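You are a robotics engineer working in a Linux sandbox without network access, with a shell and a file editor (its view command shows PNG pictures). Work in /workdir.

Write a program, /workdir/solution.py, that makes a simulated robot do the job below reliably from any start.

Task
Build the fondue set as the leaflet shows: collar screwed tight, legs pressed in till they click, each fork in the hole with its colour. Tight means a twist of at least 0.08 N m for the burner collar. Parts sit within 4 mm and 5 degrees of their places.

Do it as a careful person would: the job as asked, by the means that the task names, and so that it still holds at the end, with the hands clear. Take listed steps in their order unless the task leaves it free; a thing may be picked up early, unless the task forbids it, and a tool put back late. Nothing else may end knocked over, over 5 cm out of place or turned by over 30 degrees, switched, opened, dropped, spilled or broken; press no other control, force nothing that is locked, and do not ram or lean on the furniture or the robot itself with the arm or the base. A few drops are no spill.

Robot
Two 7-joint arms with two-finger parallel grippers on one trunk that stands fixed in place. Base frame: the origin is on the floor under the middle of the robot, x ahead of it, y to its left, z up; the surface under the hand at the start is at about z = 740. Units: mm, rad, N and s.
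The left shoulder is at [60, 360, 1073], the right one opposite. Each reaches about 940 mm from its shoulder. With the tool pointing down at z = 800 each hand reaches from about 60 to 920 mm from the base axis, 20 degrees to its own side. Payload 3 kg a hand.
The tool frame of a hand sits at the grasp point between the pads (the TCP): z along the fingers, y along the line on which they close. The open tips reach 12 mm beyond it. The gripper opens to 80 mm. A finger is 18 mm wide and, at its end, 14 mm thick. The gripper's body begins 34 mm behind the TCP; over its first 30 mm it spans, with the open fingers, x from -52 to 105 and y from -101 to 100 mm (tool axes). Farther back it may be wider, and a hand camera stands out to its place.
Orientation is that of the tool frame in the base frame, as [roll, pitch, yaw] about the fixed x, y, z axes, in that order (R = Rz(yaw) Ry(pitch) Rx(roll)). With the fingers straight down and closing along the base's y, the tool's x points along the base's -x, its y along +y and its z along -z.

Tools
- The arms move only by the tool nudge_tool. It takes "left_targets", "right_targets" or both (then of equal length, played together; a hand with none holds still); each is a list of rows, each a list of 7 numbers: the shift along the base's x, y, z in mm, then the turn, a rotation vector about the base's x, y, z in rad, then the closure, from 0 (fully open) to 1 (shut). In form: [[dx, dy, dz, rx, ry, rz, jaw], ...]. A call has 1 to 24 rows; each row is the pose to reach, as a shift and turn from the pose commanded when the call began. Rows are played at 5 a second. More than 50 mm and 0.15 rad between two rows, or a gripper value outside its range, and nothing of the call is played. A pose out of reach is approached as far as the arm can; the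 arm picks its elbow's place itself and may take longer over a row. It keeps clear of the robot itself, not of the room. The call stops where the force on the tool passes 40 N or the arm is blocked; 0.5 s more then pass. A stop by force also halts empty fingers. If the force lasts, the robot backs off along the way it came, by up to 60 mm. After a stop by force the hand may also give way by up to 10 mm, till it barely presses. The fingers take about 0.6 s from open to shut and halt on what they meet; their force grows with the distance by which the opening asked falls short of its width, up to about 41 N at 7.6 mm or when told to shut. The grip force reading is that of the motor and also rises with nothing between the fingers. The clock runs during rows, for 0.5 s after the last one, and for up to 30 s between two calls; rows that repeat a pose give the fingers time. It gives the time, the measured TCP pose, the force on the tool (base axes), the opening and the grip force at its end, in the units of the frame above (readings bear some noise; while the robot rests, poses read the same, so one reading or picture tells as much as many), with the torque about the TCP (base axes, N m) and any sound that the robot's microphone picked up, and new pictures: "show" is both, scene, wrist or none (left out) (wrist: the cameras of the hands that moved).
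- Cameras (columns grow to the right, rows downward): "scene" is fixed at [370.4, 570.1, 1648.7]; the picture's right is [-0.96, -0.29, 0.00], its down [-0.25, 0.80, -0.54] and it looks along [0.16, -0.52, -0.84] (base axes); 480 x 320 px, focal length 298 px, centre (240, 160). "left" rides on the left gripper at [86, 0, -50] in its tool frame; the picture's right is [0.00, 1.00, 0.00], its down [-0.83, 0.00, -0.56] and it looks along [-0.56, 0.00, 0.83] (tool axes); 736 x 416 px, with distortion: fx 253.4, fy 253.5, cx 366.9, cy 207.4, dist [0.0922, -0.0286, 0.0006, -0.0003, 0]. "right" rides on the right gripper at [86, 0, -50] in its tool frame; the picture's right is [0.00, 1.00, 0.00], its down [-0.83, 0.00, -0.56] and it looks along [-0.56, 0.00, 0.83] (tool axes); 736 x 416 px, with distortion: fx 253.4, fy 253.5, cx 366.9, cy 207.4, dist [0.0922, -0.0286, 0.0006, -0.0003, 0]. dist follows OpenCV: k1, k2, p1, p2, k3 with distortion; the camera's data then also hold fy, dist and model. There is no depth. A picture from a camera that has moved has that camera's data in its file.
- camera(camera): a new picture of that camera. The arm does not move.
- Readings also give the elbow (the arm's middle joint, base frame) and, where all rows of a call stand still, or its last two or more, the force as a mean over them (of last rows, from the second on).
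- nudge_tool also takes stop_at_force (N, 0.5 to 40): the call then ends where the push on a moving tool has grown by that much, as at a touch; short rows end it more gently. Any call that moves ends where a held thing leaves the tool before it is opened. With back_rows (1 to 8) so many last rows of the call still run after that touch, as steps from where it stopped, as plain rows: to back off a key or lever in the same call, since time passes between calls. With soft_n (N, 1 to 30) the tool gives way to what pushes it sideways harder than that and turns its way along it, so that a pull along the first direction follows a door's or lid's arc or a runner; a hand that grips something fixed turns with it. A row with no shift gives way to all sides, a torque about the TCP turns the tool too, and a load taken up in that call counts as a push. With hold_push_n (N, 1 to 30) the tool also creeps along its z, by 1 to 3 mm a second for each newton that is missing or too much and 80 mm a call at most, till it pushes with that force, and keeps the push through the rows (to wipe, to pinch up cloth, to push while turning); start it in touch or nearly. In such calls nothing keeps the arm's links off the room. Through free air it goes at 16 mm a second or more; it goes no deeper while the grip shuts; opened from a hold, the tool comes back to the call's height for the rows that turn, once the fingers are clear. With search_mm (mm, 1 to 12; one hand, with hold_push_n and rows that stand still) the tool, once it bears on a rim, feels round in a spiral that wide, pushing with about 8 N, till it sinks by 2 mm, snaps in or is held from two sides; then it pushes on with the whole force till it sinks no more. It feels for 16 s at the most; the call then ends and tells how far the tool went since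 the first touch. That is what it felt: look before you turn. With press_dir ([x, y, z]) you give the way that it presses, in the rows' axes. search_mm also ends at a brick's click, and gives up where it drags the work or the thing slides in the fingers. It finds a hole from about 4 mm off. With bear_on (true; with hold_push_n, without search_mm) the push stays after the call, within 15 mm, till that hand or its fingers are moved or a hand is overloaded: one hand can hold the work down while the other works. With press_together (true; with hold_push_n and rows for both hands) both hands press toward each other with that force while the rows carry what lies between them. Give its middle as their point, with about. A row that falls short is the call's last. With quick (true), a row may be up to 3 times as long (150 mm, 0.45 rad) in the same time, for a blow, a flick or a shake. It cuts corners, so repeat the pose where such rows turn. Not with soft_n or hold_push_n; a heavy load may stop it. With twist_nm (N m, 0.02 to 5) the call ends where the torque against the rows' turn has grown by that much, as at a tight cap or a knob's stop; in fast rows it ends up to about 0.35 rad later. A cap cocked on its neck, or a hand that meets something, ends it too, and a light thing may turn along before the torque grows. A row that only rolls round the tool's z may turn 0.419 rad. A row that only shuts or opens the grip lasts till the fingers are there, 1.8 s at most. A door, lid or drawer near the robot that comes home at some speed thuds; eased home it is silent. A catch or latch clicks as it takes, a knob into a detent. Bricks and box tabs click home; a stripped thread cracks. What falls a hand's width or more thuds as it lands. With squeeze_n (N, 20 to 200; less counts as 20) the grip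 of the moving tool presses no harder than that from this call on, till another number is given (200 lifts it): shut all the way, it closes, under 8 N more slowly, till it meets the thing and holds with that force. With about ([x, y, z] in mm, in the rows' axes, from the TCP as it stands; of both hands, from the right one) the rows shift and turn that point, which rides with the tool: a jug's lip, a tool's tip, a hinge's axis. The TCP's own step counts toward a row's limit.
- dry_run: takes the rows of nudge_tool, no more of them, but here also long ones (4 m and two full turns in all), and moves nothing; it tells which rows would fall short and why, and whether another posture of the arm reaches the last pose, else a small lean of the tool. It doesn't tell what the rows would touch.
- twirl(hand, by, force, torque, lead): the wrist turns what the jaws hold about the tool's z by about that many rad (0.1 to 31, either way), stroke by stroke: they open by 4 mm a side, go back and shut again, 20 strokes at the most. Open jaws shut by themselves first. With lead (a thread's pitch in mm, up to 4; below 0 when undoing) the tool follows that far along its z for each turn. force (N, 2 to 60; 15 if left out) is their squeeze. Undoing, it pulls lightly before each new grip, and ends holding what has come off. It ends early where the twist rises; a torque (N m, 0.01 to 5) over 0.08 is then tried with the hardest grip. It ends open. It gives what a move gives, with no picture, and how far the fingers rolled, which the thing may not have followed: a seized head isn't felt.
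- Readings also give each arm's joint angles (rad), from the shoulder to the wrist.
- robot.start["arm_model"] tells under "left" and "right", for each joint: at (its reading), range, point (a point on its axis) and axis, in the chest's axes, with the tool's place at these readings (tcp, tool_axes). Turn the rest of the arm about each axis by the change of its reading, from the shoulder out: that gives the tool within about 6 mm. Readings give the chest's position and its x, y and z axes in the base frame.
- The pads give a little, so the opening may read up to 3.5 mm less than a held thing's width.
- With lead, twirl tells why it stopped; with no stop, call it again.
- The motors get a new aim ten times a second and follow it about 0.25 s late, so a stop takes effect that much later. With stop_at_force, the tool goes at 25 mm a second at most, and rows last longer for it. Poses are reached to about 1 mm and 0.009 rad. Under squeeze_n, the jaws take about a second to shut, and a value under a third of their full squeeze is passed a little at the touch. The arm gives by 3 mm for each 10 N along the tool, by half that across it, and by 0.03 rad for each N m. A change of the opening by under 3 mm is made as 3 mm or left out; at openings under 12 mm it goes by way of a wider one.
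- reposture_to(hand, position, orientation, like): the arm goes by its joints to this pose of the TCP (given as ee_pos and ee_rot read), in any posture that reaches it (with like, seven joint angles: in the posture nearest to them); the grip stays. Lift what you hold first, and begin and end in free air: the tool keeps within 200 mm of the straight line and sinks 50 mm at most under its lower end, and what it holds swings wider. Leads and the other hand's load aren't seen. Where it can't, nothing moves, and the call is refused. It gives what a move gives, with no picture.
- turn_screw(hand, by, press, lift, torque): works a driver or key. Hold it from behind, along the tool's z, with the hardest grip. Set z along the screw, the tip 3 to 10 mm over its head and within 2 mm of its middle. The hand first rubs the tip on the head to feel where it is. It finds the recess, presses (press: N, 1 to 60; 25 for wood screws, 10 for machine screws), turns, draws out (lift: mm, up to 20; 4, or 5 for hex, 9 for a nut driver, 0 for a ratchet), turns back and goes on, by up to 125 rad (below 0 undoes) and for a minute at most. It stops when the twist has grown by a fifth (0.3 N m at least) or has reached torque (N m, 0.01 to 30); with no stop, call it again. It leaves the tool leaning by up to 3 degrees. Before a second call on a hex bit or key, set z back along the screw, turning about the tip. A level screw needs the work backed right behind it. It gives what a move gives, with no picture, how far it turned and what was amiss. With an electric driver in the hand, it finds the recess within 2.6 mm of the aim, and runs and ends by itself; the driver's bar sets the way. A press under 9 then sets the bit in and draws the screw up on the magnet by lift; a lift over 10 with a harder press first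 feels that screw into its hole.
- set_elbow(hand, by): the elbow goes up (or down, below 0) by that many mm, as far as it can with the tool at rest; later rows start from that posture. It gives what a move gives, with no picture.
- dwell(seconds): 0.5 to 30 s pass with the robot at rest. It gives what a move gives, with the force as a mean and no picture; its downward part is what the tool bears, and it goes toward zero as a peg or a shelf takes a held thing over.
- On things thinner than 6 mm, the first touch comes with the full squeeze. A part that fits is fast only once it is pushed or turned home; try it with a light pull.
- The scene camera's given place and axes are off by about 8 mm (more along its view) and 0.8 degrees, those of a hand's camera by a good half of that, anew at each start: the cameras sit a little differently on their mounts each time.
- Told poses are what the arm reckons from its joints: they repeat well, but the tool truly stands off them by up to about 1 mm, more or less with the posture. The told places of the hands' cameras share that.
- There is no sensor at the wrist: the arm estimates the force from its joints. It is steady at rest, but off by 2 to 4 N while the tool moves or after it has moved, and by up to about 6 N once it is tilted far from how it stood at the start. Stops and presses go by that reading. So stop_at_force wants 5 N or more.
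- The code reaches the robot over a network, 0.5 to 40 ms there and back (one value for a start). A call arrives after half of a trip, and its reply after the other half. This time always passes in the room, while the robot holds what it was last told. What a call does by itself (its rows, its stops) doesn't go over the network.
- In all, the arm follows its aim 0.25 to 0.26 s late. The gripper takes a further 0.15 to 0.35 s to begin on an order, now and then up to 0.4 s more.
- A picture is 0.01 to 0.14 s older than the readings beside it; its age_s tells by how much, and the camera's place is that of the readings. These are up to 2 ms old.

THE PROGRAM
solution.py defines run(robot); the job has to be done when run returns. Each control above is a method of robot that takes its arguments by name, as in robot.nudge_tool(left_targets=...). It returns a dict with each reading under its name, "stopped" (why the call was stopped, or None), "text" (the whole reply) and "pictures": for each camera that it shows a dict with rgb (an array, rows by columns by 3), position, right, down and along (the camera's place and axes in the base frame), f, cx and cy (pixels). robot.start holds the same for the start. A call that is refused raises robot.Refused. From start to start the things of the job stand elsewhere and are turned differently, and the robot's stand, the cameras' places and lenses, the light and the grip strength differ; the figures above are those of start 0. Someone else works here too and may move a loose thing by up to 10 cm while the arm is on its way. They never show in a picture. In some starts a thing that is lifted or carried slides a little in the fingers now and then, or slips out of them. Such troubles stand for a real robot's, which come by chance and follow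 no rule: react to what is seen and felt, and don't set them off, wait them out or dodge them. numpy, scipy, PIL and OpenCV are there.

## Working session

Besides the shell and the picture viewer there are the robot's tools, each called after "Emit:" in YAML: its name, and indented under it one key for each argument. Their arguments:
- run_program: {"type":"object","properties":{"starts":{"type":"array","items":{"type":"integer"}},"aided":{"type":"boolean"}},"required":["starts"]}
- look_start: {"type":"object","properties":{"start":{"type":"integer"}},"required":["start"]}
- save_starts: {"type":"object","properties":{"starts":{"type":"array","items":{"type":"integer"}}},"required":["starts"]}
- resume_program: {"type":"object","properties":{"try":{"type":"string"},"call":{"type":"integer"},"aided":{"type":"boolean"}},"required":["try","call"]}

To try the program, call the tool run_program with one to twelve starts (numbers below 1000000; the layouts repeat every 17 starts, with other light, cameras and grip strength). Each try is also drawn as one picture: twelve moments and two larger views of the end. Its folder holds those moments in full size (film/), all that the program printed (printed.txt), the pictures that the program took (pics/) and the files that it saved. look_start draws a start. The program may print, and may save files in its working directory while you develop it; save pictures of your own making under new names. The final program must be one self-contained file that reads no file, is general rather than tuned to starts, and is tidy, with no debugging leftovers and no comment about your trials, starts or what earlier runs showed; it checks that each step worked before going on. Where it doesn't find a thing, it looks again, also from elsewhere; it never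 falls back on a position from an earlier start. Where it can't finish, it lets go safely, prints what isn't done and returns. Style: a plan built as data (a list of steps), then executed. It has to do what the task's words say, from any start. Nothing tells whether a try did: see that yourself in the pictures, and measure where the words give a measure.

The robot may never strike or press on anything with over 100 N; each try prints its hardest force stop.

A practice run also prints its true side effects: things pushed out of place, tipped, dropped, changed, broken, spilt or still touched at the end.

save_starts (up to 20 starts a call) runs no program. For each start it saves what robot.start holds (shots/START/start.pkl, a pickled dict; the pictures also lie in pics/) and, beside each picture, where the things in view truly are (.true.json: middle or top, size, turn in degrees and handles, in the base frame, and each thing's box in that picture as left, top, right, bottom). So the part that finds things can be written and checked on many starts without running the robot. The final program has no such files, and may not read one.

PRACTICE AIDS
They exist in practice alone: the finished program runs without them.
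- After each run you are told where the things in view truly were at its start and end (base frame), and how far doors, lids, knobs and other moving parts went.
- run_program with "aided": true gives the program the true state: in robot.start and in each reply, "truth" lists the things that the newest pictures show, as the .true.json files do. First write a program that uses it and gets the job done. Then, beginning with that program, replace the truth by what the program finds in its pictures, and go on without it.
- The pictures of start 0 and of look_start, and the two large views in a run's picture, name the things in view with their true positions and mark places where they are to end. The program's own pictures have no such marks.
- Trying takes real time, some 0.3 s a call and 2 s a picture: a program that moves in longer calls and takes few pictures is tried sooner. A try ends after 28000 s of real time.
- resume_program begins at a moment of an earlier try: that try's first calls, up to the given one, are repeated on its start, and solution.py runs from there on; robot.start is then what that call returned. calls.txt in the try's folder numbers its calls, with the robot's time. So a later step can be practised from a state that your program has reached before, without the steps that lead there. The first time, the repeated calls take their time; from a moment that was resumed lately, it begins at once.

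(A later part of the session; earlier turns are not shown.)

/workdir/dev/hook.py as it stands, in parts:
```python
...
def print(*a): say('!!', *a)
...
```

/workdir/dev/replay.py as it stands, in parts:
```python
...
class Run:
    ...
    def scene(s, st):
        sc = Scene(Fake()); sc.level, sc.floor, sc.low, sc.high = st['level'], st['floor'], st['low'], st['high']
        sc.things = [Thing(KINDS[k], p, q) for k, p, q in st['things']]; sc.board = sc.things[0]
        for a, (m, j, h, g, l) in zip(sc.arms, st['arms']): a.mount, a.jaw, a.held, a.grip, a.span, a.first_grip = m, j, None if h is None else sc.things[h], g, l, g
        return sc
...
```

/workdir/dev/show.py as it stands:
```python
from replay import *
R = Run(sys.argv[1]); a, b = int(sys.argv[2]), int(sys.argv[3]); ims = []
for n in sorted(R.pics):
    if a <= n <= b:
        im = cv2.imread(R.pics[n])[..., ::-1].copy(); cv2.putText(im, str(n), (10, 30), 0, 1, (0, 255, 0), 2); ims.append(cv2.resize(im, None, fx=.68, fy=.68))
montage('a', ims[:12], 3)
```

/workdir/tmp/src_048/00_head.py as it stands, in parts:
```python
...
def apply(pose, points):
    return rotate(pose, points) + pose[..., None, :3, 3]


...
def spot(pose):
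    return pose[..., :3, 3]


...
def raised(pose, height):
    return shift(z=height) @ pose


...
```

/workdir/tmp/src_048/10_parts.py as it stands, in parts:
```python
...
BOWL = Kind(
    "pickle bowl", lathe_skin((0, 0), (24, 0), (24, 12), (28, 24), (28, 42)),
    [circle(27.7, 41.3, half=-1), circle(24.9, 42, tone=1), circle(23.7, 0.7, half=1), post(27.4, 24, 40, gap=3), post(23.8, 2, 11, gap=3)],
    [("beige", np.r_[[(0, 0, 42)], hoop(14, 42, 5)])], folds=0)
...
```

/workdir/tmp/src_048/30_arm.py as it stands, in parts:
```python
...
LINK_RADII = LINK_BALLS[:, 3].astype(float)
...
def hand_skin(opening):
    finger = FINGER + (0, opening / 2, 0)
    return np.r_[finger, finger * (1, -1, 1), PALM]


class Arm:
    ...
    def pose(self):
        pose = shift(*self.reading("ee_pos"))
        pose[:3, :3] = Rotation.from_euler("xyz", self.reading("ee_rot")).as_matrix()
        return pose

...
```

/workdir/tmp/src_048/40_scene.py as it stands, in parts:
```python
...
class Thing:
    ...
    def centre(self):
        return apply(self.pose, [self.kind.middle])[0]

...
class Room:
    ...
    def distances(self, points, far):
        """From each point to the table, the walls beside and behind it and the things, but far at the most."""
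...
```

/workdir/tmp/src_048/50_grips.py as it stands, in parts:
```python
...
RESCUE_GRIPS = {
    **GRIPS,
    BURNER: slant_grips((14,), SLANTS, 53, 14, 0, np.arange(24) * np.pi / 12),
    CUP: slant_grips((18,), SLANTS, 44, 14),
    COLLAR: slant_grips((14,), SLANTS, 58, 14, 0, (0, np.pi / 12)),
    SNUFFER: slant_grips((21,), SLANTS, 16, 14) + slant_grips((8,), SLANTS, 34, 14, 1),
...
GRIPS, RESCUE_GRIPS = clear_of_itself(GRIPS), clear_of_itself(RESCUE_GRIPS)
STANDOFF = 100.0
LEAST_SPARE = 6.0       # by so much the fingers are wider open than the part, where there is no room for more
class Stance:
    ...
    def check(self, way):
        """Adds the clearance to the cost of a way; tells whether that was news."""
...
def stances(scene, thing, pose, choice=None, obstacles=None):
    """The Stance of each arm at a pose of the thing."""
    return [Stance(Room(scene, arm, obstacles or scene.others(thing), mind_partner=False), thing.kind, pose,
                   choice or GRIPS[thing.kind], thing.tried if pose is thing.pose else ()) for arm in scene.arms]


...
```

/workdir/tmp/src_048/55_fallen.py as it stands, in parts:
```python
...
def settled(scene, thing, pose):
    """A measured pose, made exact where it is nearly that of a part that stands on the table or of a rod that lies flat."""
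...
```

```bash
cd /workdir; cat src/00_head.py src/40_scene.py
```

```text
"""Builds the fondue set in the order of its leaflet.

The hand cameras are calibrated on the board, every part is found by matching a model of its edges
and colours, and PLAN (at the end of the file) is then worked off step by step.
Lengths are in mm, angles in rad, forces in N. A pose is a 4 x 4 matrix.
"""
from contextlib import contextmanager, suppress
from dataclasses import dataclass, field, replace
from functools import cached_property, partial
from itertools import product

import cv2
import numpy as np
from scipy.spatial import cKDTree
from scipy.spatial.transform import Rotation

X, Y, Z = np.eye(3)


class Trouble(Exception):
    """An action did not come out as it should."""


class Hopeless(Trouble):
    """Trying again is of no use as things stand."""


class Refusal(Trouble):
    """Something could not be done, but nothing has come to harm."""


# ------------------------------------------------------------------------------------------ geometry

def shift(x=0.0, y=0.0, z=0.0):
    """Translation; the arguments may be arrays, which gives a stack of poses."""
    offset = np.stack(np.broadcast_arrays(x, y, z), -1)
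    pose = np.tile(np.eye(4), offset.shape[:-1] + (1, 1))
    pose[..., :3, 3] = offset
    return pose


def turn(axis, angle=1.0):
    """Rotation by the vector axis * angle; an array of angles gives a stack of poses."""
    vector = np.asarray(angle, float)[..., None] * np.asarray(axis, float)
    pose = np.tile(np.eye(4), vector.shape[:-1] + (1, 1))
    pose[..., :3, :3] = Rotation.from_rotvec(vector.reshape(-1, 3)).as_matrix().reshape(vector.shape + (3,))
    return pose


def inverse(pose):
    return np.linalg.inv(pose)


def apply(pose, points):
    return rotate(pose, points) + pose[..., None, :3, 3]


def rotate(pose, vectors):
    return np.asarray(vectors) @ np.swapaxes(pose[..., :3, :3], -1, -2)


def spot(pose):
    return pose[..., :3, 3]


def length(vectors):
    return np.linalg.norm(vectors, axis=-1)


def unit(vectors):
    return vectors / np.maximum(length(vectors), 1e-9)[..., None]


def turn_between(start, end):
    """Rotation vector, in base axes, that takes one orientation to the other."""
    return Rotation.from_matrix(end[..., :3, :3] @ np.swapaxes(start[..., :3, :3], -1, -2)).as_rotvec()


def heading(pose):
    """The turn about the vertical that is left of a pose once its lean is taken out."""
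    return np.arctan2(pose[..., 1, 0] - pose[..., 0, 1], pose[..., 0, 0] + pose[..., 1, 1])


def lean(pose):
    return np.arccos(np.clip(pose[..., 2, 2], -1, 1))


def raised(pose, height):
    return shift(z=height) @ pose


def swung(pose, rotation, pivot):
    """The pose turned about a point by a rotation vector in base axes."""
    return shift(*pivot) @ turn(rotation) @ shift(*-pivot) @ pose


def spread_over(start, end, gap):
    return np.linspace(start, end, max(2, int(np.ceil(np.max(length(np.atleast_1d(np.subtract(end, start)))) / gap)) + 1))


def box_skin(low, high, gap=5.0):
    """Points on the surface of a box."""
    grid = np.stack(np.meshgrid(*(spread_over(a, b, gap) for a, b in zip(low, high))), -1).reshape(-1, 3)
    return grid[(np.isclose(grid, low) | np.isclose(grid, high)).any(1)]


def hoop(radius, z, count, x=0.0, y=0.0, first=0.0):
    angle = first + np.arange(count) * 2 * np.pi / count
    return np.c_[x + radius * np.cos(angle), y + radius * np.sin(angle), np.full(count, float(z))]


def lathe_skin(*profile, gap=5.0):
    """Points on the surface that a profile of (radius, z) corners sweeps about the z axis."""
    outline = np.concatenate([spread_over(a, b, gap) for a, b in zip(profile, profile[1:])])
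    return np.concatenate([hoop(r, z, int(2 * np.pi * r / gap) + 1) for r, z in outline])


DOWN = turn(Y, np.pi)


# --------------------------------------------------------------------------------------------- scene

@dataclass(eq=False)
class Thing:
    kind: Kind
    pose: np.ndarray
    seat: np.ndarray = None         # once it is built in: its pose in the board's frame
    lost: bool = False              # it has fallen or been moved, and pose is only where it last was
    doubts: int = 0                 # how often a close look has failed to make it out
    put_off: bool = False           # building it in has failed, so others of its kind go first
    places: list = field(default_factory=list)      # the poses from which it was taken and for which it was meant
    tried: list = field(default_factory=list)       # the arms and grips that have gone for it where it lies
    fitters: list = field(default_factory=list)     # the arms that have tried to build it in

    @property
    def cloud(self):
        return apply(self.pose, self.kind.skin)

    @property
    def centre(self):
        return apply(self.pose, [self.kind.middle])[0]

    @property
    def toppled(self):
        return self.kind in TUMBLED and lean(self.pose) > 0.6

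    @property
    def looks(self):
        return TUMBLED[self.kind] if self.toppled else self.kind


class Scene:
    """The robot, the table and what is known of the things on it."""

    def __init__(self, robot):
        readings = dict(robot.start)
        self.robot = robot
        self.arms = [Arm(robot, name, readings) for name in ("left", "right")]
        self.level = TABLE_LEVEL
        self.floor = TABLE_LEVEL + 130      # the hands stay above this until the things are known
        self.low, self.high = np.array([300.0, -690.0]), np.array([900.0, 700.0])
        self.things, self.board = [], None

    @property
    def time(self):
        return self.arms[0].readings["t"]

    def partner(self, arm):
        return self.arms[arm is self.arms[0]]

    def built(self, *kinds):
        names = [kind.name for kind in kinds]
        return [thing for thing in self.things if thing.seat is not None and (not kinds or thing.kind.name in names)]

    def loose(self, kind):
        return [thing for thing in self.things if thing.seat is None and thing.kind is kind]

    def lost(self):
        return [thing for thing in self.things if thing.lost]

    def others(self, *things):
        return [thing for thing in self.things if thing not in things]

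    def place_board(self, pose):
        for thing in self.built():
            thing.pose = pose @ thing.seat

    def set_seat(self, thing, seat):
        """Notes that a thing is built in, or with None that it is not. The board's edges under built things do not show."""
        thing.seat, bare = seat, np.ones(len(BOARD.edges), bool)
        for part in self.built()[1:]:
            bare &= cKDTree(apply(part.seat, part.kind.skin)).query(BOARD.edges[:, :3])[0] > 5
        self.board.kind = replace(BOARD, outlines=[BOARD.edges[bare]], hub=0)
        self.place_board(self.board.pose)

    def look(self, arm):
        picture = self.robot.camera(camera=arm.name)["pictures"][arm.name]
        skin = np.concatenate([each.skin() for each in self.arms])
        return View(picture, arm.pose, arm.mount, arm.name, skin[length(skin - spot(arm.pose @ arm.mount)) > 45])

    def expose(self, views, *things, allowance=10.0):
        """Prepares views for a look at these things: all the others may hide them."""
        clutter = np.concatenate([np.zeros((0, 3))] + [thing.cloud for thing in self.others(*things)])
        for view in views:
            view.hide_behind(clutter, allowance)

    def fit(self, views, guess, *things):
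        """Improves and judges a guess about these things, if enough of them shows; returns the guess."""
        self.expose(views, *things)
        if max(view.edge_support(guess.kind.edges, guess.pose)[1] for view in views) >= 0.05:
            guess.veils = {view: view.veil for view in views}
            home_in(views, guess)
            with remounted(views, adjust(views, [guess])):
                guess.merit = likeness(views, guess.kind, guess.best, close=True)
        return guess


class Room:
    """What one arm has to keep clear of."""

    def __init__(self, scene, arm, things, mind_partner=True):
        self.scene, self.arm = scene, arm
        self.trees = [(cKDTree(np.concatenate([thing.cloud for thing in things])), 0)] if things else []
        if mind_partner:
            partner = cKDTree(scene.partner(arm).skin())
            berth = np.clip(partner.query(arm.skin())[0].min() - 25, 15, 45)       # narrower if the arms are close already
            self.trees.append((partner, berth))

    def distances(self, points, far):
        """From each point to the table, the walls beside and behind it and the things, but far at the most."""
        x, y, z = np.moveaxis(points, -1, 0)
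        gaps = np.minimum(np.minimum(z - self.scene.floor, far), np.minimum(y - self.scene.low[1], self.scene.high[0] - x))
        for tree, berth in self.trees:
            near = ((points > tree.mins - far - berth) & (points < tree.maxes + far + berth)).all(-1)
            gaps[near] = np.minimum(gaps[near], tree.query(points[near], distance_upper_bound=far + berth)[0] - berth)
        return gaps

    def gaps(self, poses, joints, skin, far):
        """The least clearance of the hand's skin and of the arm at each pose; all but the fingers keep an extra margin."""
        points = apply(poses, skin)
        hand = np.minimum(self.distances(points, far + 2.5) - 2.5 * (skin[:, 2] < -33), points[..., 0] - TRUNK_FRONT)
        links = self.distances(self.arm.links(joints), far + 80) - LINK_RADII - 9
        return np.minimum(hand.min(-1), links.min(-1)).clip(max=far)


# -------------------------------------------------------------------------------------------- travel

def moving_skin(arm):
    skin = hand_skin(arm.opening)[::2]
    return np.r_[skin, apply(inverse(arm.grip), arm.held.kind.skin)] if arm.held else skin


def crossing(arm, start, start_joints, end, end_joints, pace, straight):
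    """Rows that turn the tool as the joints would, on a straight line or else on the joints' own arc."""
    offset = spot(end) - spot(start)
    swing = max(np.abs(end_joints - start_joints).max(), length(turn_between(start, end)))
    shares = np.r_[0, paced(1.3 * length(offset), 1.2 * swing, pace)][:, None]
    joints = start_joints + shares * (end_joints - start_joints)
    poses = arm.chain(joints)[2]
    errors = [np.r_[spot(want) - spot(got), turn_between(got, want)] for want, got in ((start, poses[0]), (end, poses[-1]))]
    errors = (1 - shares) * errors[0] + shares * errors[1]
    places = spot(start) + shares * offset if straight else spot(poses) + errors[:, :3]
    poses = turn(errors[:, 3:]) @ poses
    poses[:, :3, 3] = places
    return poses[1:], joints[1:]


def route(room, goal, posture, in_need=False):
    """The lowest way up, across and down to a goal that keeps its distance: poses, and a posture for each; or None.

    In need, it may pass things more closely, run at a slant, and turn the tool where a joint would reach its limit.
    """
    arm = room.arm
    start, skin = arm.pose, moving_skin(arm)
    margin, pace = (20, 28) if arm.held else (35, 44)
    ends, postures = np.array([start, goal]), np.array([arm.joints, posture])
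    allowed = np.minimum(room.gaps(ends, postures, skin, 10) - 2, 4 if in_need else 8)
    best, widest = None, 6
    heights = spot(ends)[:, 2]
    sags = (1, 0.5, 0) if (arm.held or in_need) and np.ptp(heights) > 60 else (0,)
    for rise, sag, (straight, pull) in product((0, 30, 65, 100, 135, 175, 240), sags, ((True, 0), (False, 0), (False, 0.15))):
        vias = ends.copy()
        vias[:, :2, 3] += pull * (arm.shoulder[:2] + (420, 0) - spot(ends)[:, :2])
        vias[:, 2, 3] = heights.max() + rise + sag * (heights - heights.max())
        tops, leeway = arm.track(vias, postures)
        if leeway.min() < 0.02:
            if not in_need:
                continue
            tops = np.clip(tops, arm.low + 0.1, arm.high - 0.1)
            vias[leeway < 0.02] = arm.chain(tops)[2][leeway < 0.02]
        up, down = glide(start, vias[0], pace), glide(vias[1], goal, pace)
        rising, sinking = np.linspace(postures[0], tops[0], len(up)), np.linspace(tops[1], posture, len(down))
        across, joints = crossing(arm, vias[0], tops[0], vias[1], tops[1], pace, straight)
        joints, leeway = arm.track(across, joints)
        gap = room.gaps(across, joints, skin, margin).min() if leeway.min() >= 0.02 else 0
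        if gap > widest and (np.array([room.gaps(*way, skin, 10).min() for way in ((up, rising), (down, sinking))]) >= allowed).all():
            best, widest = (np.r_[up, across, down], np.r_[rising, joints, sinking]), gap
            if gap >= margin - 1:
                break
    return best


def mend_posture(room, planned):
    """Brings the elbow back to where it was planned, if there is room for the swing that this gives the tool."""
    arm, skin = room.arm, moving_skin(room.arm)
    planned = arm.track(arm.pose[None], planned[None], 4)[0][0]
    if np.abs(arm.joints - planned).max() > 0.25:
        points = apply(arm.chain(np.linspace(arm.joints, planned, 7))[2], skin)
        if length(points - points[0]).max() < room.gaps(arm.pose[None], arm.joints[None], skin, 45)[0] - 8:
            arm.take_posture(planned)
    return np.abs(arm.joints - planned).max() < 0.5


def travel(scene, arm, goal, posture=None):
    """Takes the hand, with what it holds, to a pose in free air. Where the arm strays from the plan, it plans anew."""
    if posture is None:
        posture = arm.solve(goal[None])[0][0]
    room = Room(scene, arm, scene.others(arm.held))
    for _ in range(4):
        way = route(room, goal, posture) or route(room, goal, posture, in_need=True)
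        if not way:
            raise Trouble(f"the {arm.name} arm finds no way")
        poses, postures = way
        swing = np.cumsum(np.abs(np.diff(postures, axis=0)).max(1))
        *stretches, last = np.array_split(np.arange(len(poses)), np.searchsorted(swing, np.arange(0.6, swing[-1] - 0.15, 0.6)) + 1)
        if all(arm.reaches(poses[rows], 12, 0.1) and mend_posture(room, postures[rows[-1]]) for rows in stretches if len(rows)):
            if arm.reaches(np.r_[poses[last], [goal]], 12, 0.1):
                break
    if length(spot(goal) - spot(arm.pose)) > 20:
        raise Trouble(f"the {arm.name} arm fell short")
    mend_posture(room, posture)
    if not arm.is_at(goal, 2.5, 0.025):
        arm.move(goal, 10)


def park(scene, arm):
    home = shift(370, max(620 * arm.side, scene.low[1] + 190), scene.level + 360) @ DOWN
    if length(spot(arm.pose) - spot(home)) > 20:
        travel(scene, arm, home)


def from_eye(arm, eyes, azimuths, tilts):
    """Tool poses that put the camera at the eyes; at tilt 0 the fingers point down, below 0 the camera looks up more."""
    return shift(*np.moveaxis(np.asarray(eyes, float), -1, 0)) @ turn(Z, azimuths) @ turn(Y, tilts) @ DOWN @ shift(*-spot(arm.mount))


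def look_at(scene, arm, point, earlier=(), distances=(150, 210, 280, 360), elevation=0.6):
    """A view of a point from as near as the arm can get, if possible at right angles to the earlier views."""
    azimuth, slope, distance = (grid.ravel() for grid in np.meshgrid(np.arange(24) * np.pi / 12, (0.4, 0.6, 0.85, 1.15), distances))
    sights = np.c_[np.cos(slope) * np.cos(azimuth), np.cos(slope) * np.sin(azimuth), -np.sin(slope)]
    eyes = point - distance[:, None] * sights
    room, skin = Room(scene, arm, scene.others(arm.held)), moving_skin(arm) if arm.held else hand_skin(FULL_OPENING)
    rays = point - np.linspace(45, distance, 50).T[..., None] * sights[:, None]
    costs = distance / 200 + np.abs(slope - elevation) + 5.0 * (room.distances(rays, 9).min(-1) < 9)
    for view in earlier:
        costs += 2.5 * (unit(sights[:, :2]) @ unit((point - spot(view.camera))[:2])) ** 2
    index, swing, tilt = (grid.ravel() for grid in np.meshgrid(np.arange(len(eyes)), (0, 0.6, -0.6), (0.2, 0, -0.35, -0.7)))
    tools = from_eye(arm, eyes[index], azimuth[index] + swing, tilt)
    x, y, depth = (sights[index, None] @ (tools @ arm.mount)[:, :3, :3])[:, 0].T
    costs = costs[index] + 0.4 * np.abs(swing) + 0.3 * np.abs(tilt) + 0.5 * np.abs(y / depth)
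    framed = (np.abs(x) < 0.9 * depth) & (y > -0.5 * depth) & (y < 0.25 * depth) & (length(spot(tools) - arm.shoulder) < 950)
    order = np.flatnonzero(framed)[np.argsort(costs[framed])]
    for some in np.array_split(order, len(order) // 60 + 1):
        joints, leeway = arm.solve(tools[some])
        for tool, posture in zip(tools[some][leeway > 0.2], joints[leeway > 0.2]):
            if room.gaps(tool[None], posture[None], skin, 25)[0] >= 25:
                with suppress(Trouble):
                    travel(scene, arm, tool, posture)
                    if arm.jaw > 0.1 and not arm.held:
                        arm.set_opening(FULL_OPENING)       # gets the fingers out of the picture's middle
                    return scene.look(arm)
    raise Refusal(f"the {arm.name} camera cannot get a view")


# -------------------------------------------------------------------------------------------- survey

ABSENT = 0.2        # a part with less likeness than this is not there
LIKELY = 0.3        # the least likeness that is worth a closer look
PRESENT = 0.42      # the least likeness, in close views, of a part that is where it should be
SURE = 0.5          # the likeness at which a part that is searched for needs no second look
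INVENTORY = [(POT, 1), (RING, 1), (RAIL, 1), (BOWL, 3), (LEAFLET, 1), (FULL_BLOCK, 1), *((kind, 1) for kind in FORKS.values()),
             (CUP, 1), (BURNER, 1), (COLLAR, 1), (SNUFFER, 1)]


def nearest_arm(scene, point):
    arm = min(scene.arms, key=lambda each: length(point - each.shoulder))
    park(scene, scene.partner(arm))
    return arm


def sweep_table(scene, aside=0):
    """Views of the whole table."""
    views = []
    for arm, (inner, outer) in zip(scene.arms, ((90, 400), (-200, -540))):
        park(scene, scene.partner(arm))
        for x, y, tilt in ((430, inner, 0.25), (590, inner, 0.03), (590, outer, 0.03), (430, outer, 0.25)):
            eye = x + abs(aside) / 2, max(y + aside, scene.low[1] + 150), scene.level + 315
            travel(scene, arm, from_eye(arm, eye, 0, tilt))
            views.append(scene.look(arm))
    scene.expose(views)
    return views


def calibrate_cameras(scene, rough, far):
    """Looks at the board from all sides with both cameras; tells whether the views agree on it."""
    views = []
    for arm in scene.arms[::-1]:
        park(scene, scene.partner(arm))
        target = spot(rough) + (-20, 40 * arm.side, 0)
        azimuth = np.arctan2(*(target - arm.shoulder)[1::-1])
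        for swing, tilt, distance in ((0, -0.35, 280), (-1.2, 0, 250), (0, 0.3, 250), (1.2, 0, 250)):
            tool = from_eye(arm, target, azimuth + swing * arm.side, tilt)
            tool = shift(*-distance * (tool @ arm.mount)[:3, 2]) @ tool
            tool = raised(tool, max(0, scene.floor + 35 - spot(tool)[2]))
            if arm.solve(tool[None])[1][0] > 0.1:
                travel(scene, arm, tool)
                views.append(scene.look(arm))
    scene.expose(views)
    merit, pose, mounts = calibrate(views, far, [rough, rough @ turn(Z, np.pi)])
    if merit > 0.45:
        for arm in scene.arms:
            arm.mount = mounts[arm.name]
        scene.board = Thing(BOARD, pose, np.eye(4))
        scene.things.append(scene.board)
        scene.level = spot(pose)[2] - BOARD_TOP
    return scene.board is not None


def find(scene, views, kind, count):
    """The poses of count parts of a kind; where the views leave doubt, it takes closer ones and adds them."""
    rest, low, high = raised(kind.rest, scene.level), scene.low + (5, 30), scene.high - 30
    for attempt in range(3):
        scene.expose(views)
        found = search(views, kind, rest, low, high, count + 1)
        merits = [merit for merit, _ in found] + [0] * (count + 1)
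        if merits[count - 1] > max(SURE - 0.06 * attempt, merits[count] * (1.1 - 0.05 * attempt)):
            return [pose for _, pose in found[:count]]
        for merit, pose in found[count - 1:] if merits[count - 1] > LIKELY else ():
            if merit > merits[count - 1] - 0.1:
                point = apply(pose, [kind.middle])[0]
                views.append(look_at(scene, nearest_arm(scene, point), point, views[-1:] * attempt, (250, 320, 400), 1.0))
        if merits[count - 1] <= LIKELY:
            views += sweep_table(scene, (70, -70, 35)[attempt])
    raise Trouble(f"the {kind.name} cannot be found")


def survey(scene):
    """Calibrates the cameras and finds everything on the table."""
    for aside in (0, 70, -70):
        views = sweep_table(scene, aside)
        low, high = table_outline(views, scene.level)
        if any(calibrate_cameras(scene, pose, views) for _, pose in search(views, BOARD, raised(BOARD.rest, scene.level), low, high, 2)):
            break
    else:
        raise Trouble("the board cannot be found")
    for view in views:
        view.mount = next(arm.mount for arm in scene.arms if arm.name == view.hand)
    scene.low, scene.high = table_outline(views, scene.level)
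    for kind, count in INVENTORY:
        for pose in find(scene, views, kind, count):
            if kind is FULL_BLOCK:
                scene.things += [Thing(LEG_BLOCK, pose)] + [Thing(LEG, pose @ hole) for hole in BLOCK_HOLES]
            else:
                scene.things.append(Thing(kind, pose))
    racks = np.array([scene.loose(kind)[0].pose for kind in FORKS.values()]) @ inverse(FORK_IN_RACK)
    scene.things.append(Thing(FORK_RACK, shift(*np.median(spot(racks), 0)) @ turn(Z, np.median(heading(racks)))))
    scene.floor = scene.level
```

```bash
cd /workdir/dev; cat > t92.py <<'E'
from replay import *
R = Run('048_start207')
print([k for k in R.log['states']])
s = R.log['searches'][-1]
sc = R.scene(s['state']); th = sc.things[s['thing']]
th.pose = settled(sc, th, s['result'][1])
print(th.pose.round(2), sc.low, sc.high, sc.level)
tree = cKDTree(th.cloud)
for t in sc.things: print(t.kind.name, t.centre.round(), t.seat is not None, tree.query(t.cloud)[0].min().round())
choice = RESCUE_GRIPS[BOWL]
print(len(choice))
picks = stances(sc, th, th.pose, choice)
for p in picks:
    print(p.room.arm.name, np.isfinite(p.costs).sum(1))
    for g in range(len(choice)):
        for k in range(p.costs.shape[1]):
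            if np.isfinite(p.costs[g,k]): p.check((g,k))
    print(np.isfinite(p.costs).sum(1))
for g in choice: print(spot(g.pose).round(), np.degrees(np.arctan2(g.pose[0,2], -g.pose[2,2])).round(), end='; ')
E
python3 t92.py; python3 show.py 048_start207 445 463
```

```text
[0, 1, 'r112', 2, 3, 4, 5, 6, 7, 8, 9, 10, 11, 12, 'r436']
[[ -1.     0.    -0.04 841.74]
 [ -0.     1.     0.02 -49.27]
 [  0.04   0.02  -1.   784.1 ]
 [  0.     0.     0.     1.  ]] [ 420. -895.] [1135.  500.] 740.984016820133
board [ 663. -199.  762.] True 44.0
cheese pot [ 701. -213.  900.] True 173.0
pot ring [ 663. -199.  860.] True 149.0
fork rail [873. 187. 763.] False 126.0
pickle bowl [841. -49. 763.] False 0.0
pickle bowl [ 730. -334.  776.] True 251.0
pickle bowl [ 664. -334.  775.] True 280.0
leaflet [ 997. -177.  874.] False 56.0
leg block [484. -55. 750.] False 306.0
stand leg [ 618. -244.  810.] True 263.0
stand leg [ 618. -154.  810.] True 213.0
stand leg [ 709. -244.  810.] True 202.0
stand leg [ 709. -154.  810.] True 135.0
red fork [643. 145. 762.] False 191.0
yellow fork [635. 245. 761.] False 286.0
green fork [649.  76. 761.] False 127.0
blue fork [638. 210. 761.] False 253.0
white fork [646. 111. 762.] False 159.0
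purple fork [640. 177. 761.] False 221.0
fuel cup [ 663. -199.  775.] True 183.0
burner bowl [ 634. -199.  767.] True 178.0
burner collar [ 663. -199.  789.] True 175.0
snuffer [ 663. -199.  808.] True 192.0
fork rack [631. 159. 751.] False 146.0
46
left [0 0 0 0 0 0 0 2 2 0 0 0 0 0 0 0 0 4 4 0 0 0 0 0 0 0 2 2 5 5 0 0 0 0 0 0 0 0 0 4 4 5 4 0 0 0]
[0 0 0 0 0 0 0 0 0 0 0 0 0 0 0 0 0 0 0 0 0 0 0 0 0 0 0 0 0 0 0 0 0 0 0 0 0 0 0 0 0 0 1 0 0 0]
right [0 0 0 0 0 0 0 3 4 0 0 0 0 0 0 0 0 6 7 0 0 0 0 0 0 0 3 4 8 8 7 2 0 0 0 0 0 0 0 6 7 8 8 7 2 0]
[0 0 0 0 0 0 0 0 0 0 0 0 0 0 0 0 0 0 0 0 0 0 0 0 0 0 0 0 0 0 0 0 0 0 0 0 0 0 0 0 0 0 0 0 0 0]
[ 1.  0. 34.] -22.0; [ 2.  0. 33.] -30.0; [ 2.  0. 33.] -38.0; [ 3.  0. 33.] -46.0; [ 3.  0. 32.] -54.0; [ 4.  0. 32.] -64.0; [ 4.  0. 31.] -76.0; [ 4.  0. 30.] -90.0; [ 4.  0. 29.] -105.0; [ 0.  0. 26.] -180.0; [-1.  0. 34.] 22.0; [-2.  0. 33.] 30.0; [-2.  0. 33.] 38.0; [-3.  0. 33.] 46.0; [-3.  0. 32.] 54.0; [-4.  0. 32.] 64.0; [-4.  0. 31.] 76.0; [-4.  0. 30.] 90.0; [-4.  0. 29.] 105.0; [ 0.  0. 26.] 180.0; [ 1.  0. 25.] -22.0; [ 2.  0. 24.] -30.0; [ 2.  0. 24.] -38.0; [ 3.  0. 24.] -46.0; [ 4.  0. 23.] -64.0; [ 4.  0. 22.] -76.0; [ 4.  0. 21.] -90.0; [ 4.  0. 20.] -105.0; [ 3.  0. 19.] -120.0; [ 3.  0. 18.] -135.0; [ 2.  0. 18.] -150.0; [ 1.  0. 17.] -165.0; [ 0.  0. 17.] -180.0; [-1.  0. 25.] 22.0; [-2.  0. 24.] 30.0; [-2.  0. 24.] 38.0; [-3.  0. 24.] 46.0; [-4.  0. 23.] 64.0; [-4.  0. 22.] 76.0; [-4.  0. 21.] 90.0; [-4.  0. 20.] 105.0; [-3.  0. 19.] 120.0; [-3.  0. 18.] 135.0; [-2.  0. 18.] 150.0; [-1.  0. 17.] 165.0; [ 0.  0. 17.] 180.0; 
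```

View /workdir/tmp/a.png

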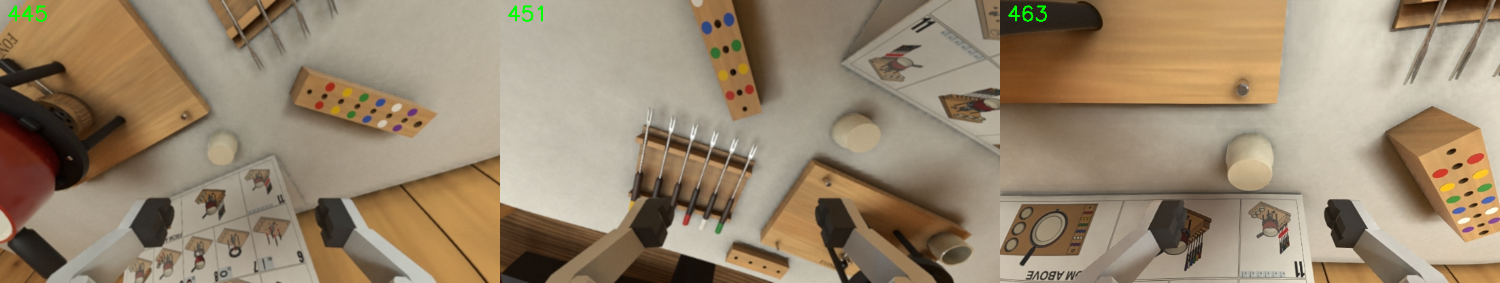

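```bash
cd /workdir/dev; cat >> t92.py <<'E'
print()
picks = stances(sc, th, th.pose, choice)
heights = np.array([3, 12, 35, 65, STANDOFF])
for p in picks:
    for g in range(len(choice)):
        for k in range(p.costs.shape[1]):
            if np.isfinite(p.costs[g,k]):
                low, high = p.postures[g,k]
                skin = hand_skin(choice[g].width + LEAST_SPARE)
                poses = raised(p.tools[g,k], heights); J = low + np.outer(heights / STANDOFF, high - low)
                pts = apply(poses, skin)
                hand = (p.room.distances(pts, 14.5) - 2.5 * (skin[:, 2] < -33)).min(-1)
                links = (p.room.distances(p.room.arm.links(J), 92) - LINK_RADII - 9)
                if g > 25 and abs(p.tools[g,k][2,2]) > 0.4: print(p.room.arm.name, g, k, p.tools[g,k][:3,2].round(2), 'hand', hand.round(), 'links', links.min(-1).round(), links.min(0).argmin(), 'low', (apply(p.tools[g,k], skin)[:,2].min()-sc.level).round(1))
E
python3 t92.py | tail -n +37 | cut -c1-170
```

```text
left 28 1 [ 0.61 -0.59 -0.53] hand [-40. -31.  -8.  12.  12.] links [ 8. 17. 21. 21. 21.] 3 low -40.7
left 28 2 [ 0.43 -0.73 -0.53] hand [-41. -32.  -9.  12.  12.] links [21. 21. 21. 21. 21.] 15 low -41.3
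left 28 22 [ 0.85  0.03 -0.53] hand [-41. -32.  -9.  -1.  -1.] links [-5.  3. 17. 17. 21.] 6 low -41.3
left 28 23 [ 0.82 -0.2  -0.53] hand [-40. -31.  -8.  -0.  12.] links [-25. -16.  -4.  19.  21.] 6 low -40.7
left 29 0 [ 0.59 -0.33 -0.74] hand [-12.  -3.  11.  12.  12.] links [21. 21. 21. 21. 21.] 15 low -12.1
left 29 1 [ 0.48 -0.48 -0.73] hand [-12.  -3.  12.  12.  12.] links [21. 21. 21. 21. 21.] 15 low -12.4
left 29 2 [ 0.34 -0.59 -0.73] hand [-13.  -4.  12.  12.  12.] links [21. 21. 21. 21. 21.] 15 low -13.0
left 29 22 [ 0.68  0.03 -0.73] hand [-13.  -4.  -2.  11.  12.] links [15. 19. 21. 21. 21.] 6 low -13.0
left 29 23 [ 0.66 -0.15 -0.73] hand [-12.  -3.  -1.  12.  12.] links [13. 21. 21. 21. 21.] 6 low -12.4
left 41 10 [ 0.85  0.03 -0.53] hand [-1. -1.  1.  1. -1.] links [-3.  5. 18. 18. 21.] 6 low -1.0
left 41 11 [ 0.82 -0.2  -0.53] hand [-1. -2.  8. 12. 12.] links [-24. -16.   2.  21.  21.] 6 low -0.6
left 41 12 [ 0.74 -0.41 -0.54] hand [-1. -1. 11. 12. 12.] links [-21. -14.   4.  21.  21.] 4 low -0.4
left 41 13 [ 0.61 -0.59 -0.53] hand [-0.  3. 12. 12. 12.] links [21. 21. 21. 21. 21.] 15 low -0.6
left 41 14 [ 0.43 -0.73 -0.53] hand [-1. -0. 12. 12. 12.] links [21. 21. 21. 21. 21.] 15 low -1.0
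left 42 10 [ 0.68  0.03 -0.73] hand [-1.  5. 12. 11. 12.] links [15. 19. 21. 21. 21.] 6 low 9.2
left 42 11 [ 0.66 -0.15 -0.73] hand [ 0.  4. 12. 12. 12.] links [14. 21. 21. 21. 21.] 6 low 9.7
left 42 12 [ 0.59 -0.33 -0.74] hand [-0.  6. 12. 12. 12.] links [21. 21. 21. 21. 21.] 15 low 10.2
left 42 13 [ 0.48 -0.48 -0.73] hand [ 9. 12. 12. 12. 12.] links [21. 21. 21. 21. 21.] 15 low 9.7
right 28 0 [ 0.74 -0.41 -0.54] hand [-40. -31.  -8.   7.  12.] links [ 1.  9. 20. 21. 21.] 6 low -40.4
right 28 17 [ 0.19  0.85 -0.49] hand [-46. -37. -14.   1.  -0.] links [-59. -59. -57. -42. -23.] 4 low -46.1
right 28 18 [ 0.4   0.77 -0.5 ] hand [-45. -36. -13.   3.   9.] links [-53. -50. -55. -36. -17.] 2 low -45.1
right 28 19 [ 0.58  0.63 -0.51] hand [-44. -35. -12.  -1.  12.] links [-52. -55. -52. -50. -24.] 1 low -44.0
right 28 20 [ 0.72  0.46 -0.52] hand [-42. -33. -10.  -2.  12.] links [-52. -54. -53. -51. -23.] 1 low -43.0
right 28 21 [ 0.81  0.25 -0.52] hand [-42. -33. -10.  -2.   6.] links [-45. -44. -46. -58. -54.] 3 low -42.0
right 28 22 [ 0.85  0.03 -0.53] hand [-41. -32.  -9.  -1.  -1.] links [-52. -53. -58. -46. -44.] 3 low -41.3
right 28 23 [ 0.82 -0.2  -0.53] hand [-40. -31.  -8.  -0.  12.] links [-31. -31. -29. -26. -21.] 5 low -40.7
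right 29 0 [ 0.59 -0.33 -0.74] hand [-12.  -3.  11.  12.  12.] links [ 4.  4. 10. 21. 21.] 3 low -12.1
right 29 17 [ 0.14  0.7  -0.7 ] hand [-18.  -9.  12.  11.  12.] links [-62. -63. -51. -24.  10.] 4 low -18.5
right 29 18 [ 0.32  0.63 -0.71] hand [-17.  -8.   0.  12.  12.] links [-60. -60. -49. -26.   7.] 4 low -17.3
right 29 19 [ 0.46  0.52 -0.71] hand [-16.  -7.  -0.  12.  12.] links [-57. -57. -59. -45. -10.] 3 low -16.1
right 29 20 [ 0.58  0.38 -0.72] hand [-14.  -5.  -0.  12.  12.] links [-61. -57. -61. -59. -37.] 3 low -14.9
right 29 21 [ 0.65  0.21 -0.73] hand [-13.  -4.  -2.  12.  12.] links [-63. -61. -58. -61. -41.] 4 low -13.9
right 29 22 [ 0.68  0.03 -0.73] hand [-13.  -4.  -2.  11.  12.] links [-59. -60. -61. -52. -24.] 4 low -13.0
right 29 23 [ 0.66 -0.15 -0.73] hand [-12.  -3.  -1.  12.  12.] links [-36. -36. -33. -16.   2.] 3 low -12.4
right 30 0 [ 0.41 -0.22 -0.89] hand [ 9. 12. 12. 12. 12.] links [-1.  2. 14. 21. 21.] 3 low 10.9
right 30 18 [ 0.21  0.46 -0.87] hand [-1.  0. 12. 12. 12.] links [-60. -59. -39.  -9.  21.] 3 low 8.9
right 30 19 [ 0.32  0.38 -0.87] hand [-1. -1. 12. 12. 12.] links [-60. -60. -48. -18.  17.] 3 low 9.0
right 30 20 [ 0.4   0.28 -0.88] hand [-1. -0. 12. 12. 12.] links [-62. -62. -54. -24.  10.] 3 low 9.2
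right 30 21 [ 0.45  0.16 -0.88] hand [-2.  1. 12. 12. 12.] links [-58. -58. -52. -23.  11.] 3 low 9.5
right 30 22 [ 0.47  0.03 -0.88] hand [-2. -1. 12. 12. 12.] links [-48. -49. -38. -12.  20.] 3 low 9.9
right 30 23 [ 0.45 -0.1  -0.89] hand [-1.  2. 12. 12. 12.] links [-29. -27. -14.   8.  21.] 3 low 10.4
right 31 20 [ 0.19  0.15 -0.97] hand [12. 12. 12. 12. 12.] links [-31. -25.  -6.  21.  21.] 3 low 10.6
right 31 21 [ 0.21  0.09 -0.97] hand [12. 12. 12. 12. 12.] links [-26. -20.  -2.  21.  21.] 3 low 11.0
right 41 5 [ 0.19  0.85 -0.49] hand [-4. -0. -1.  1. -0.] links [-59. -59. -58. -42. -23.] 4 low -4.2
right 41 6 [ 0.4   0.77 -0.5 ] hand [-3. -2.  3. 12.  9.] links [-51. -50. -55. -37. -16.] 2 low -3.5
right 41 7 [ 0.58  0.63 -0.51] hand [-2.  0. 12. 12. 12.] links [-52. -55. -52. -50. -24.] 1 low -2.9
right 41 8 [ 0.72  0.46 -0.52] hand [-2. -1. 11. 12. 12.] links [-52. -54. -53. -51. -23.] 1 low -2.2
right 41 9 [ 0.81  0.25 -0.52] hand [-2. -1. -0. 10.  6.] links [-60. -59. -45. -32. -19.] 4 low -1.6
right 41 10 [ 0.85  0.03 -0.53] hand [-1. -1.  1.  1. -1.] links [-60. -59. -48. -38. -21.] 6 low -1.0
right 41 11 [ 0.82 -0.2  -0.53] hand [-1. -2.  8. 12. 12.] links [-44. -44. -37. -39. -34.] 6 low -0.6
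right 41 12 [ 0.74 -0.41 -0.54] hand [-1. -1. 11. 12. 12.] links [ 6. 14. 20. 20. 21.] 6 low -0.4
right 42 5 [ 0.14  0.7  -0.7 ] hand [ 5.  6. 12. 11. 12.] links [-63. -62. -51. -23.  11.] 4 low 8.3
right 42 6 [ 0.32  0.63 -0.71] hand [ 1.  6. 12. 12. 12.] links [-63. -63. -48. -24.   9.] 4 low 8.3
right 42 7 [ 0.46  0.52 -0.71] hand [ 7. 12. 12. 12. 12.] links [-44. -45. -48. -31.  -1.] 3 low 8.3
right 42 8 [ 0.58  0.38 -0.72] hand [ 0.  6. 12. 12. 12.] links [-62. -60. -60. -64. -45.] 5 low 8.5
right 42 9 [ 0.65  0.21 -0.73] hand [-1.  4. 12. 12. 12.] links [-63. -62. -55. -51. -35.] 4 low 8.8
right 42 10 [ 0.68  0.03 -0.73] hand [-1.  5. 12. 11. 12.] links [-62. -63. -63. -49. -28.] 4 low 9.2
right 42 11 [ 0.66 -0.15 -0.73] hand [ 0.  4. 12. 12. 12.] links [-36. -37. -34. -18.   0.] 3 low 9.7
right 42 12 [ 0.59 -0.33 -0.74] hand [-0.  6. 12. 12. 12.] links [ 3.  4.  9. 21. 21.] 3 low 10.2
right 43 6 [ 0.21  0.46 -0.87] hand [10. 12. 12. 12. 12.] links [-60. -57. -35.  -5.  21.] 3 low 8.9
right 43 7 [ 0.32  0.38 -0.87] hand [12. 12. 12. 12. 12.] links [-54. -53. -48. -22.  11.] 4 low 9.0
right 43 8 [ 0.4   0.28 -0.88] hand [11. 12. 12. 12. 12.] links [-61. -60. -55. -26.   8.] 4 low 9.2
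right 43 9 [ 0.45  0.16 -0.88] hand [10. 12. 12. 12. 12.] links [-61. -61. -52. -24.  10.] 3 low 9.5
right 43 10 [ 0.47  0.03 -0.88] hand [11. 12. 12. 12. 12.] links [-50. -50. -38. -12.  20.] 3 low 9.9
right 43 11 [ 0.45 -0.1  -0.89] hand [10. 12. 12. 12. 12.] links [-29. -27. -14.   8.  21.] 3 low 10.4
right 43 12 [ 0.41 -0.22 -0.89] hand [11. 12. 12. 12. 12.] links [-1.  2. 14. 21. 21.] 3 low 10.9
right 44 8 [ 0.19  0.15 -0.97] hand [12. 12. 12. 12. 12.] links [-32. -26.  -7.  21.  21.] 3 low 10.6
right 44 9 [ 0.21  0.09 -0.97] hand [12. 12. 12. 12. 12.] links [-27. -21.  -3.  21.  21.] 3 low 11.0
```

```bash
cd /workdir/dev; cat ed.py | head -20; cat drops.py | head -60; sed -n '/^\[31[0-9]\]/,/^\[34[0-9]\]/p' ../runs/048_start210/log.txt | cut -c1-200 | head -40
```

```text
def sub(p, *pairs):
    p = '/workdir/' + p; s = open(p).read()
    for a, b in pairs:
        assert s.count(a) == 1, (p, a, s.count(a))
        s = s.replace(a, b)
    open(p, 'w').write(s)
def between(p, a, b, new):
    p = '/workdir/' + p; s = open(p).read(); i = s.index(a); j = s.index(b, i + 1) if b else len(s)
    open(p, 'w').write(s[:i] + new + s[j:])
import random
_rng = random.Random(); DROP = dict(rows=None, arm=None)
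CHANCE = {'stand leg': .8, 'pot ring': 1, 'cheese pot': .7, **{c + ' fork': .7 for c in FORKS}}; LIFT = .5
_done = set()
def _arm_drop(r, sc, th, h):
    DROP.update(rows=None)
    if th not in _done and DROP.get('on'):
        _done.add(th)
        if _rng.random() < CHANCE.get(th.kind.name, 0): DROP.update(rows=2 if _rng.random() < LIFT else _rng.randint(7, 20), arm=h.arm)
_wrap('take_hold', None, _arm_drop)
_wrap('line_up', lambda *a: DROP.update(rows=None))
_call = Arm.call
def _c(arm, control, **k):
    key = arm.name + '_targets'
    if DROP['rows'] is not None and arm is DROP['arm'] and arm.held and key in k and len(k) == 1:
        rows = k[key]
        if DROP['rows'] < len(rows):
            n, DROP['rows'] = DROP['rows'], None; jaw = max(0, 1 - (arm.opening + 6) / 80)
            rows = (rows + [rows[-1]] * 3)[:min(n + 3, 24)]; rows = rows[:n] + [r[:6] + [jaw] for r in rows[n:]]
            th = arm.held; arm.readings.update(arm.robot.nudge_tool(**{key: rows})); arm.readings.update(arm.robot.nudge_tool(**{key: [[0] * 6 + [jaw]] * 3}))
            say('DROP', th.kind.name, 'at', spot(arm.pose).round())
            r = arm.stay(5); return dict(r, stopped='injected')
        DROP['rows'] -= len(rows)
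    return _call(arm, control, **k)
Arm.call = _c

def topple_rail(sc):
    th = sc.loose(RAIL)[0]; choice = RESCUE_GRIPS[RAIL]; k = _rng.choice((1, 2, 3)); wish = (th.centre + (sc.low[0] + 180, 0, 0)) / 2
    for goals in (free_spots(sc, th, wish, np.pi / 2), free_spots(sc, th, wish, 0) @ RAIL_TURNS[k]):
        picks = stances(sc, th, th.pose, choice)
        for pose in some_of(goals, 30):
            hold = best_of(map(cheapest, picks, stances(sc, th, pose, choice)))
            if hold: pick(sc, th, hold); set_down(sc, hold.arm, pose); break
    say('!! TOPPLED rail', k, th.centre.round(), th.pose[:3, 2]); th.pose = th.pose @ inverse(RAIL_TURNS[k]); th.lost = True; th.places = []
def dev_run(robot):
    sc = Scene(robot); survey(sc); failed = set(); mode = MODE(robot); say('!! MODE', mode)
    NEED = {CUP: BURNER, COLLAR: CUP, SNUFFER: COLLAR, RING: LEG, POT: RING, **dict.fromkeys(FORKS.values(), RAIL)}
    if mode == 'B':
        try: topple_rail(sc)
        except Trouble as e: say('!! toppling failed', e)
    for step in PLAN[1:10] if mode == 'A' else PLAN[11:13]:
        DROP['on'] = step.action is build_in
        if step.action is bring_near: continue
        if step.action is not build_in: step.action(sc, step.fittings); continue
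        for f in step.fittings:
            if NEED.get(f.kind) in failed or time.time() - _T0 > 2100: failed.add(f.kind); continue
            th = nearest([t for t in sc.things if not getattr(t, 'dead', 0)], f.kind, f.goal(sc))
            try: persist(sc, put_in, th, f, attempts=8); say('RESULT ok', f.kind.name)
            except Trouble as e:
                say('RESULT FAILED', f.kind.name, e); failed.add(f.kind); th.dead = True
                for t in sc.things: t.lost = False
                withdraw(sc)
    withdraw(sc)
def MODE(robot): return 'AB'[_rng.random() < 0.45]
[313]     fit stand leg x1 0.66 d [-0.48  0.01 -0.  ] [-0.  -0.1  0. ]
[313]     fit stand leg x1 0.66 d [ 0.    0.01 -0.01] [-0. -0.  0.]
[315]     fit stand leg x1 0.69 d [ 0.22 -0.18  0.11] [-0.  0. -0.]
[315]     fit stand leg x2 0.68 d [-0.1   0.06  0.01] [-0. -0.  0.]
[317]     fit stand leg x1 0.75 d [ 0.19 -0.42  0.23] [-0.  -0.1  0. ]
[317]     fit stand leg x2 0.73 d [-0.04  0.05  0.08] [ 0.  0. -0.]
[318]   picked: op 13.0 F [3.3 0.6 1.1] M [ 0.03  0.27 -0.19]
[320]     fit stand leg x1 0.36 d [-0.01 -0.02  0.01] [-0.  0. -0.]
[320]     fit stand leg x1 0.71 d [0.01 0.03 0.34] [0.1 0.4 0.1]
[320]   GRIP changed [ 0.06  0.01 15.34] [ 0.09 -0.72  0.08] op 11.9
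[320]     fit green fork x1 0.52 d [-0.19  0.09 -0.05] [-0.   0.  -0.2]
[320]     fit white fork x1 0.58 d [-0.07  0.15  0.  ] [-0.  0. -0.]
[320]   insert
[321]    r {} [498.   99.1 905.9] F [ 1.4  1.4 -0.2] op 0.0 | stopped in row 5 (right hand): the held thing left the tool; the commanded pose is now the measured one
[322]    r {} [498.   99.1 905.9] F [ 1.6  1.5 -0.3] op 0.0 | heard: thud
[322] !! Mishap with the stand leg: it slipped out of the fingers.
[337]     fallen stand leg 2 160 0.34 [634.  93. 771.] 88 None
[341]     fallen stand leg 3 30 0.31 [633.  93. 772.] 89 None
```

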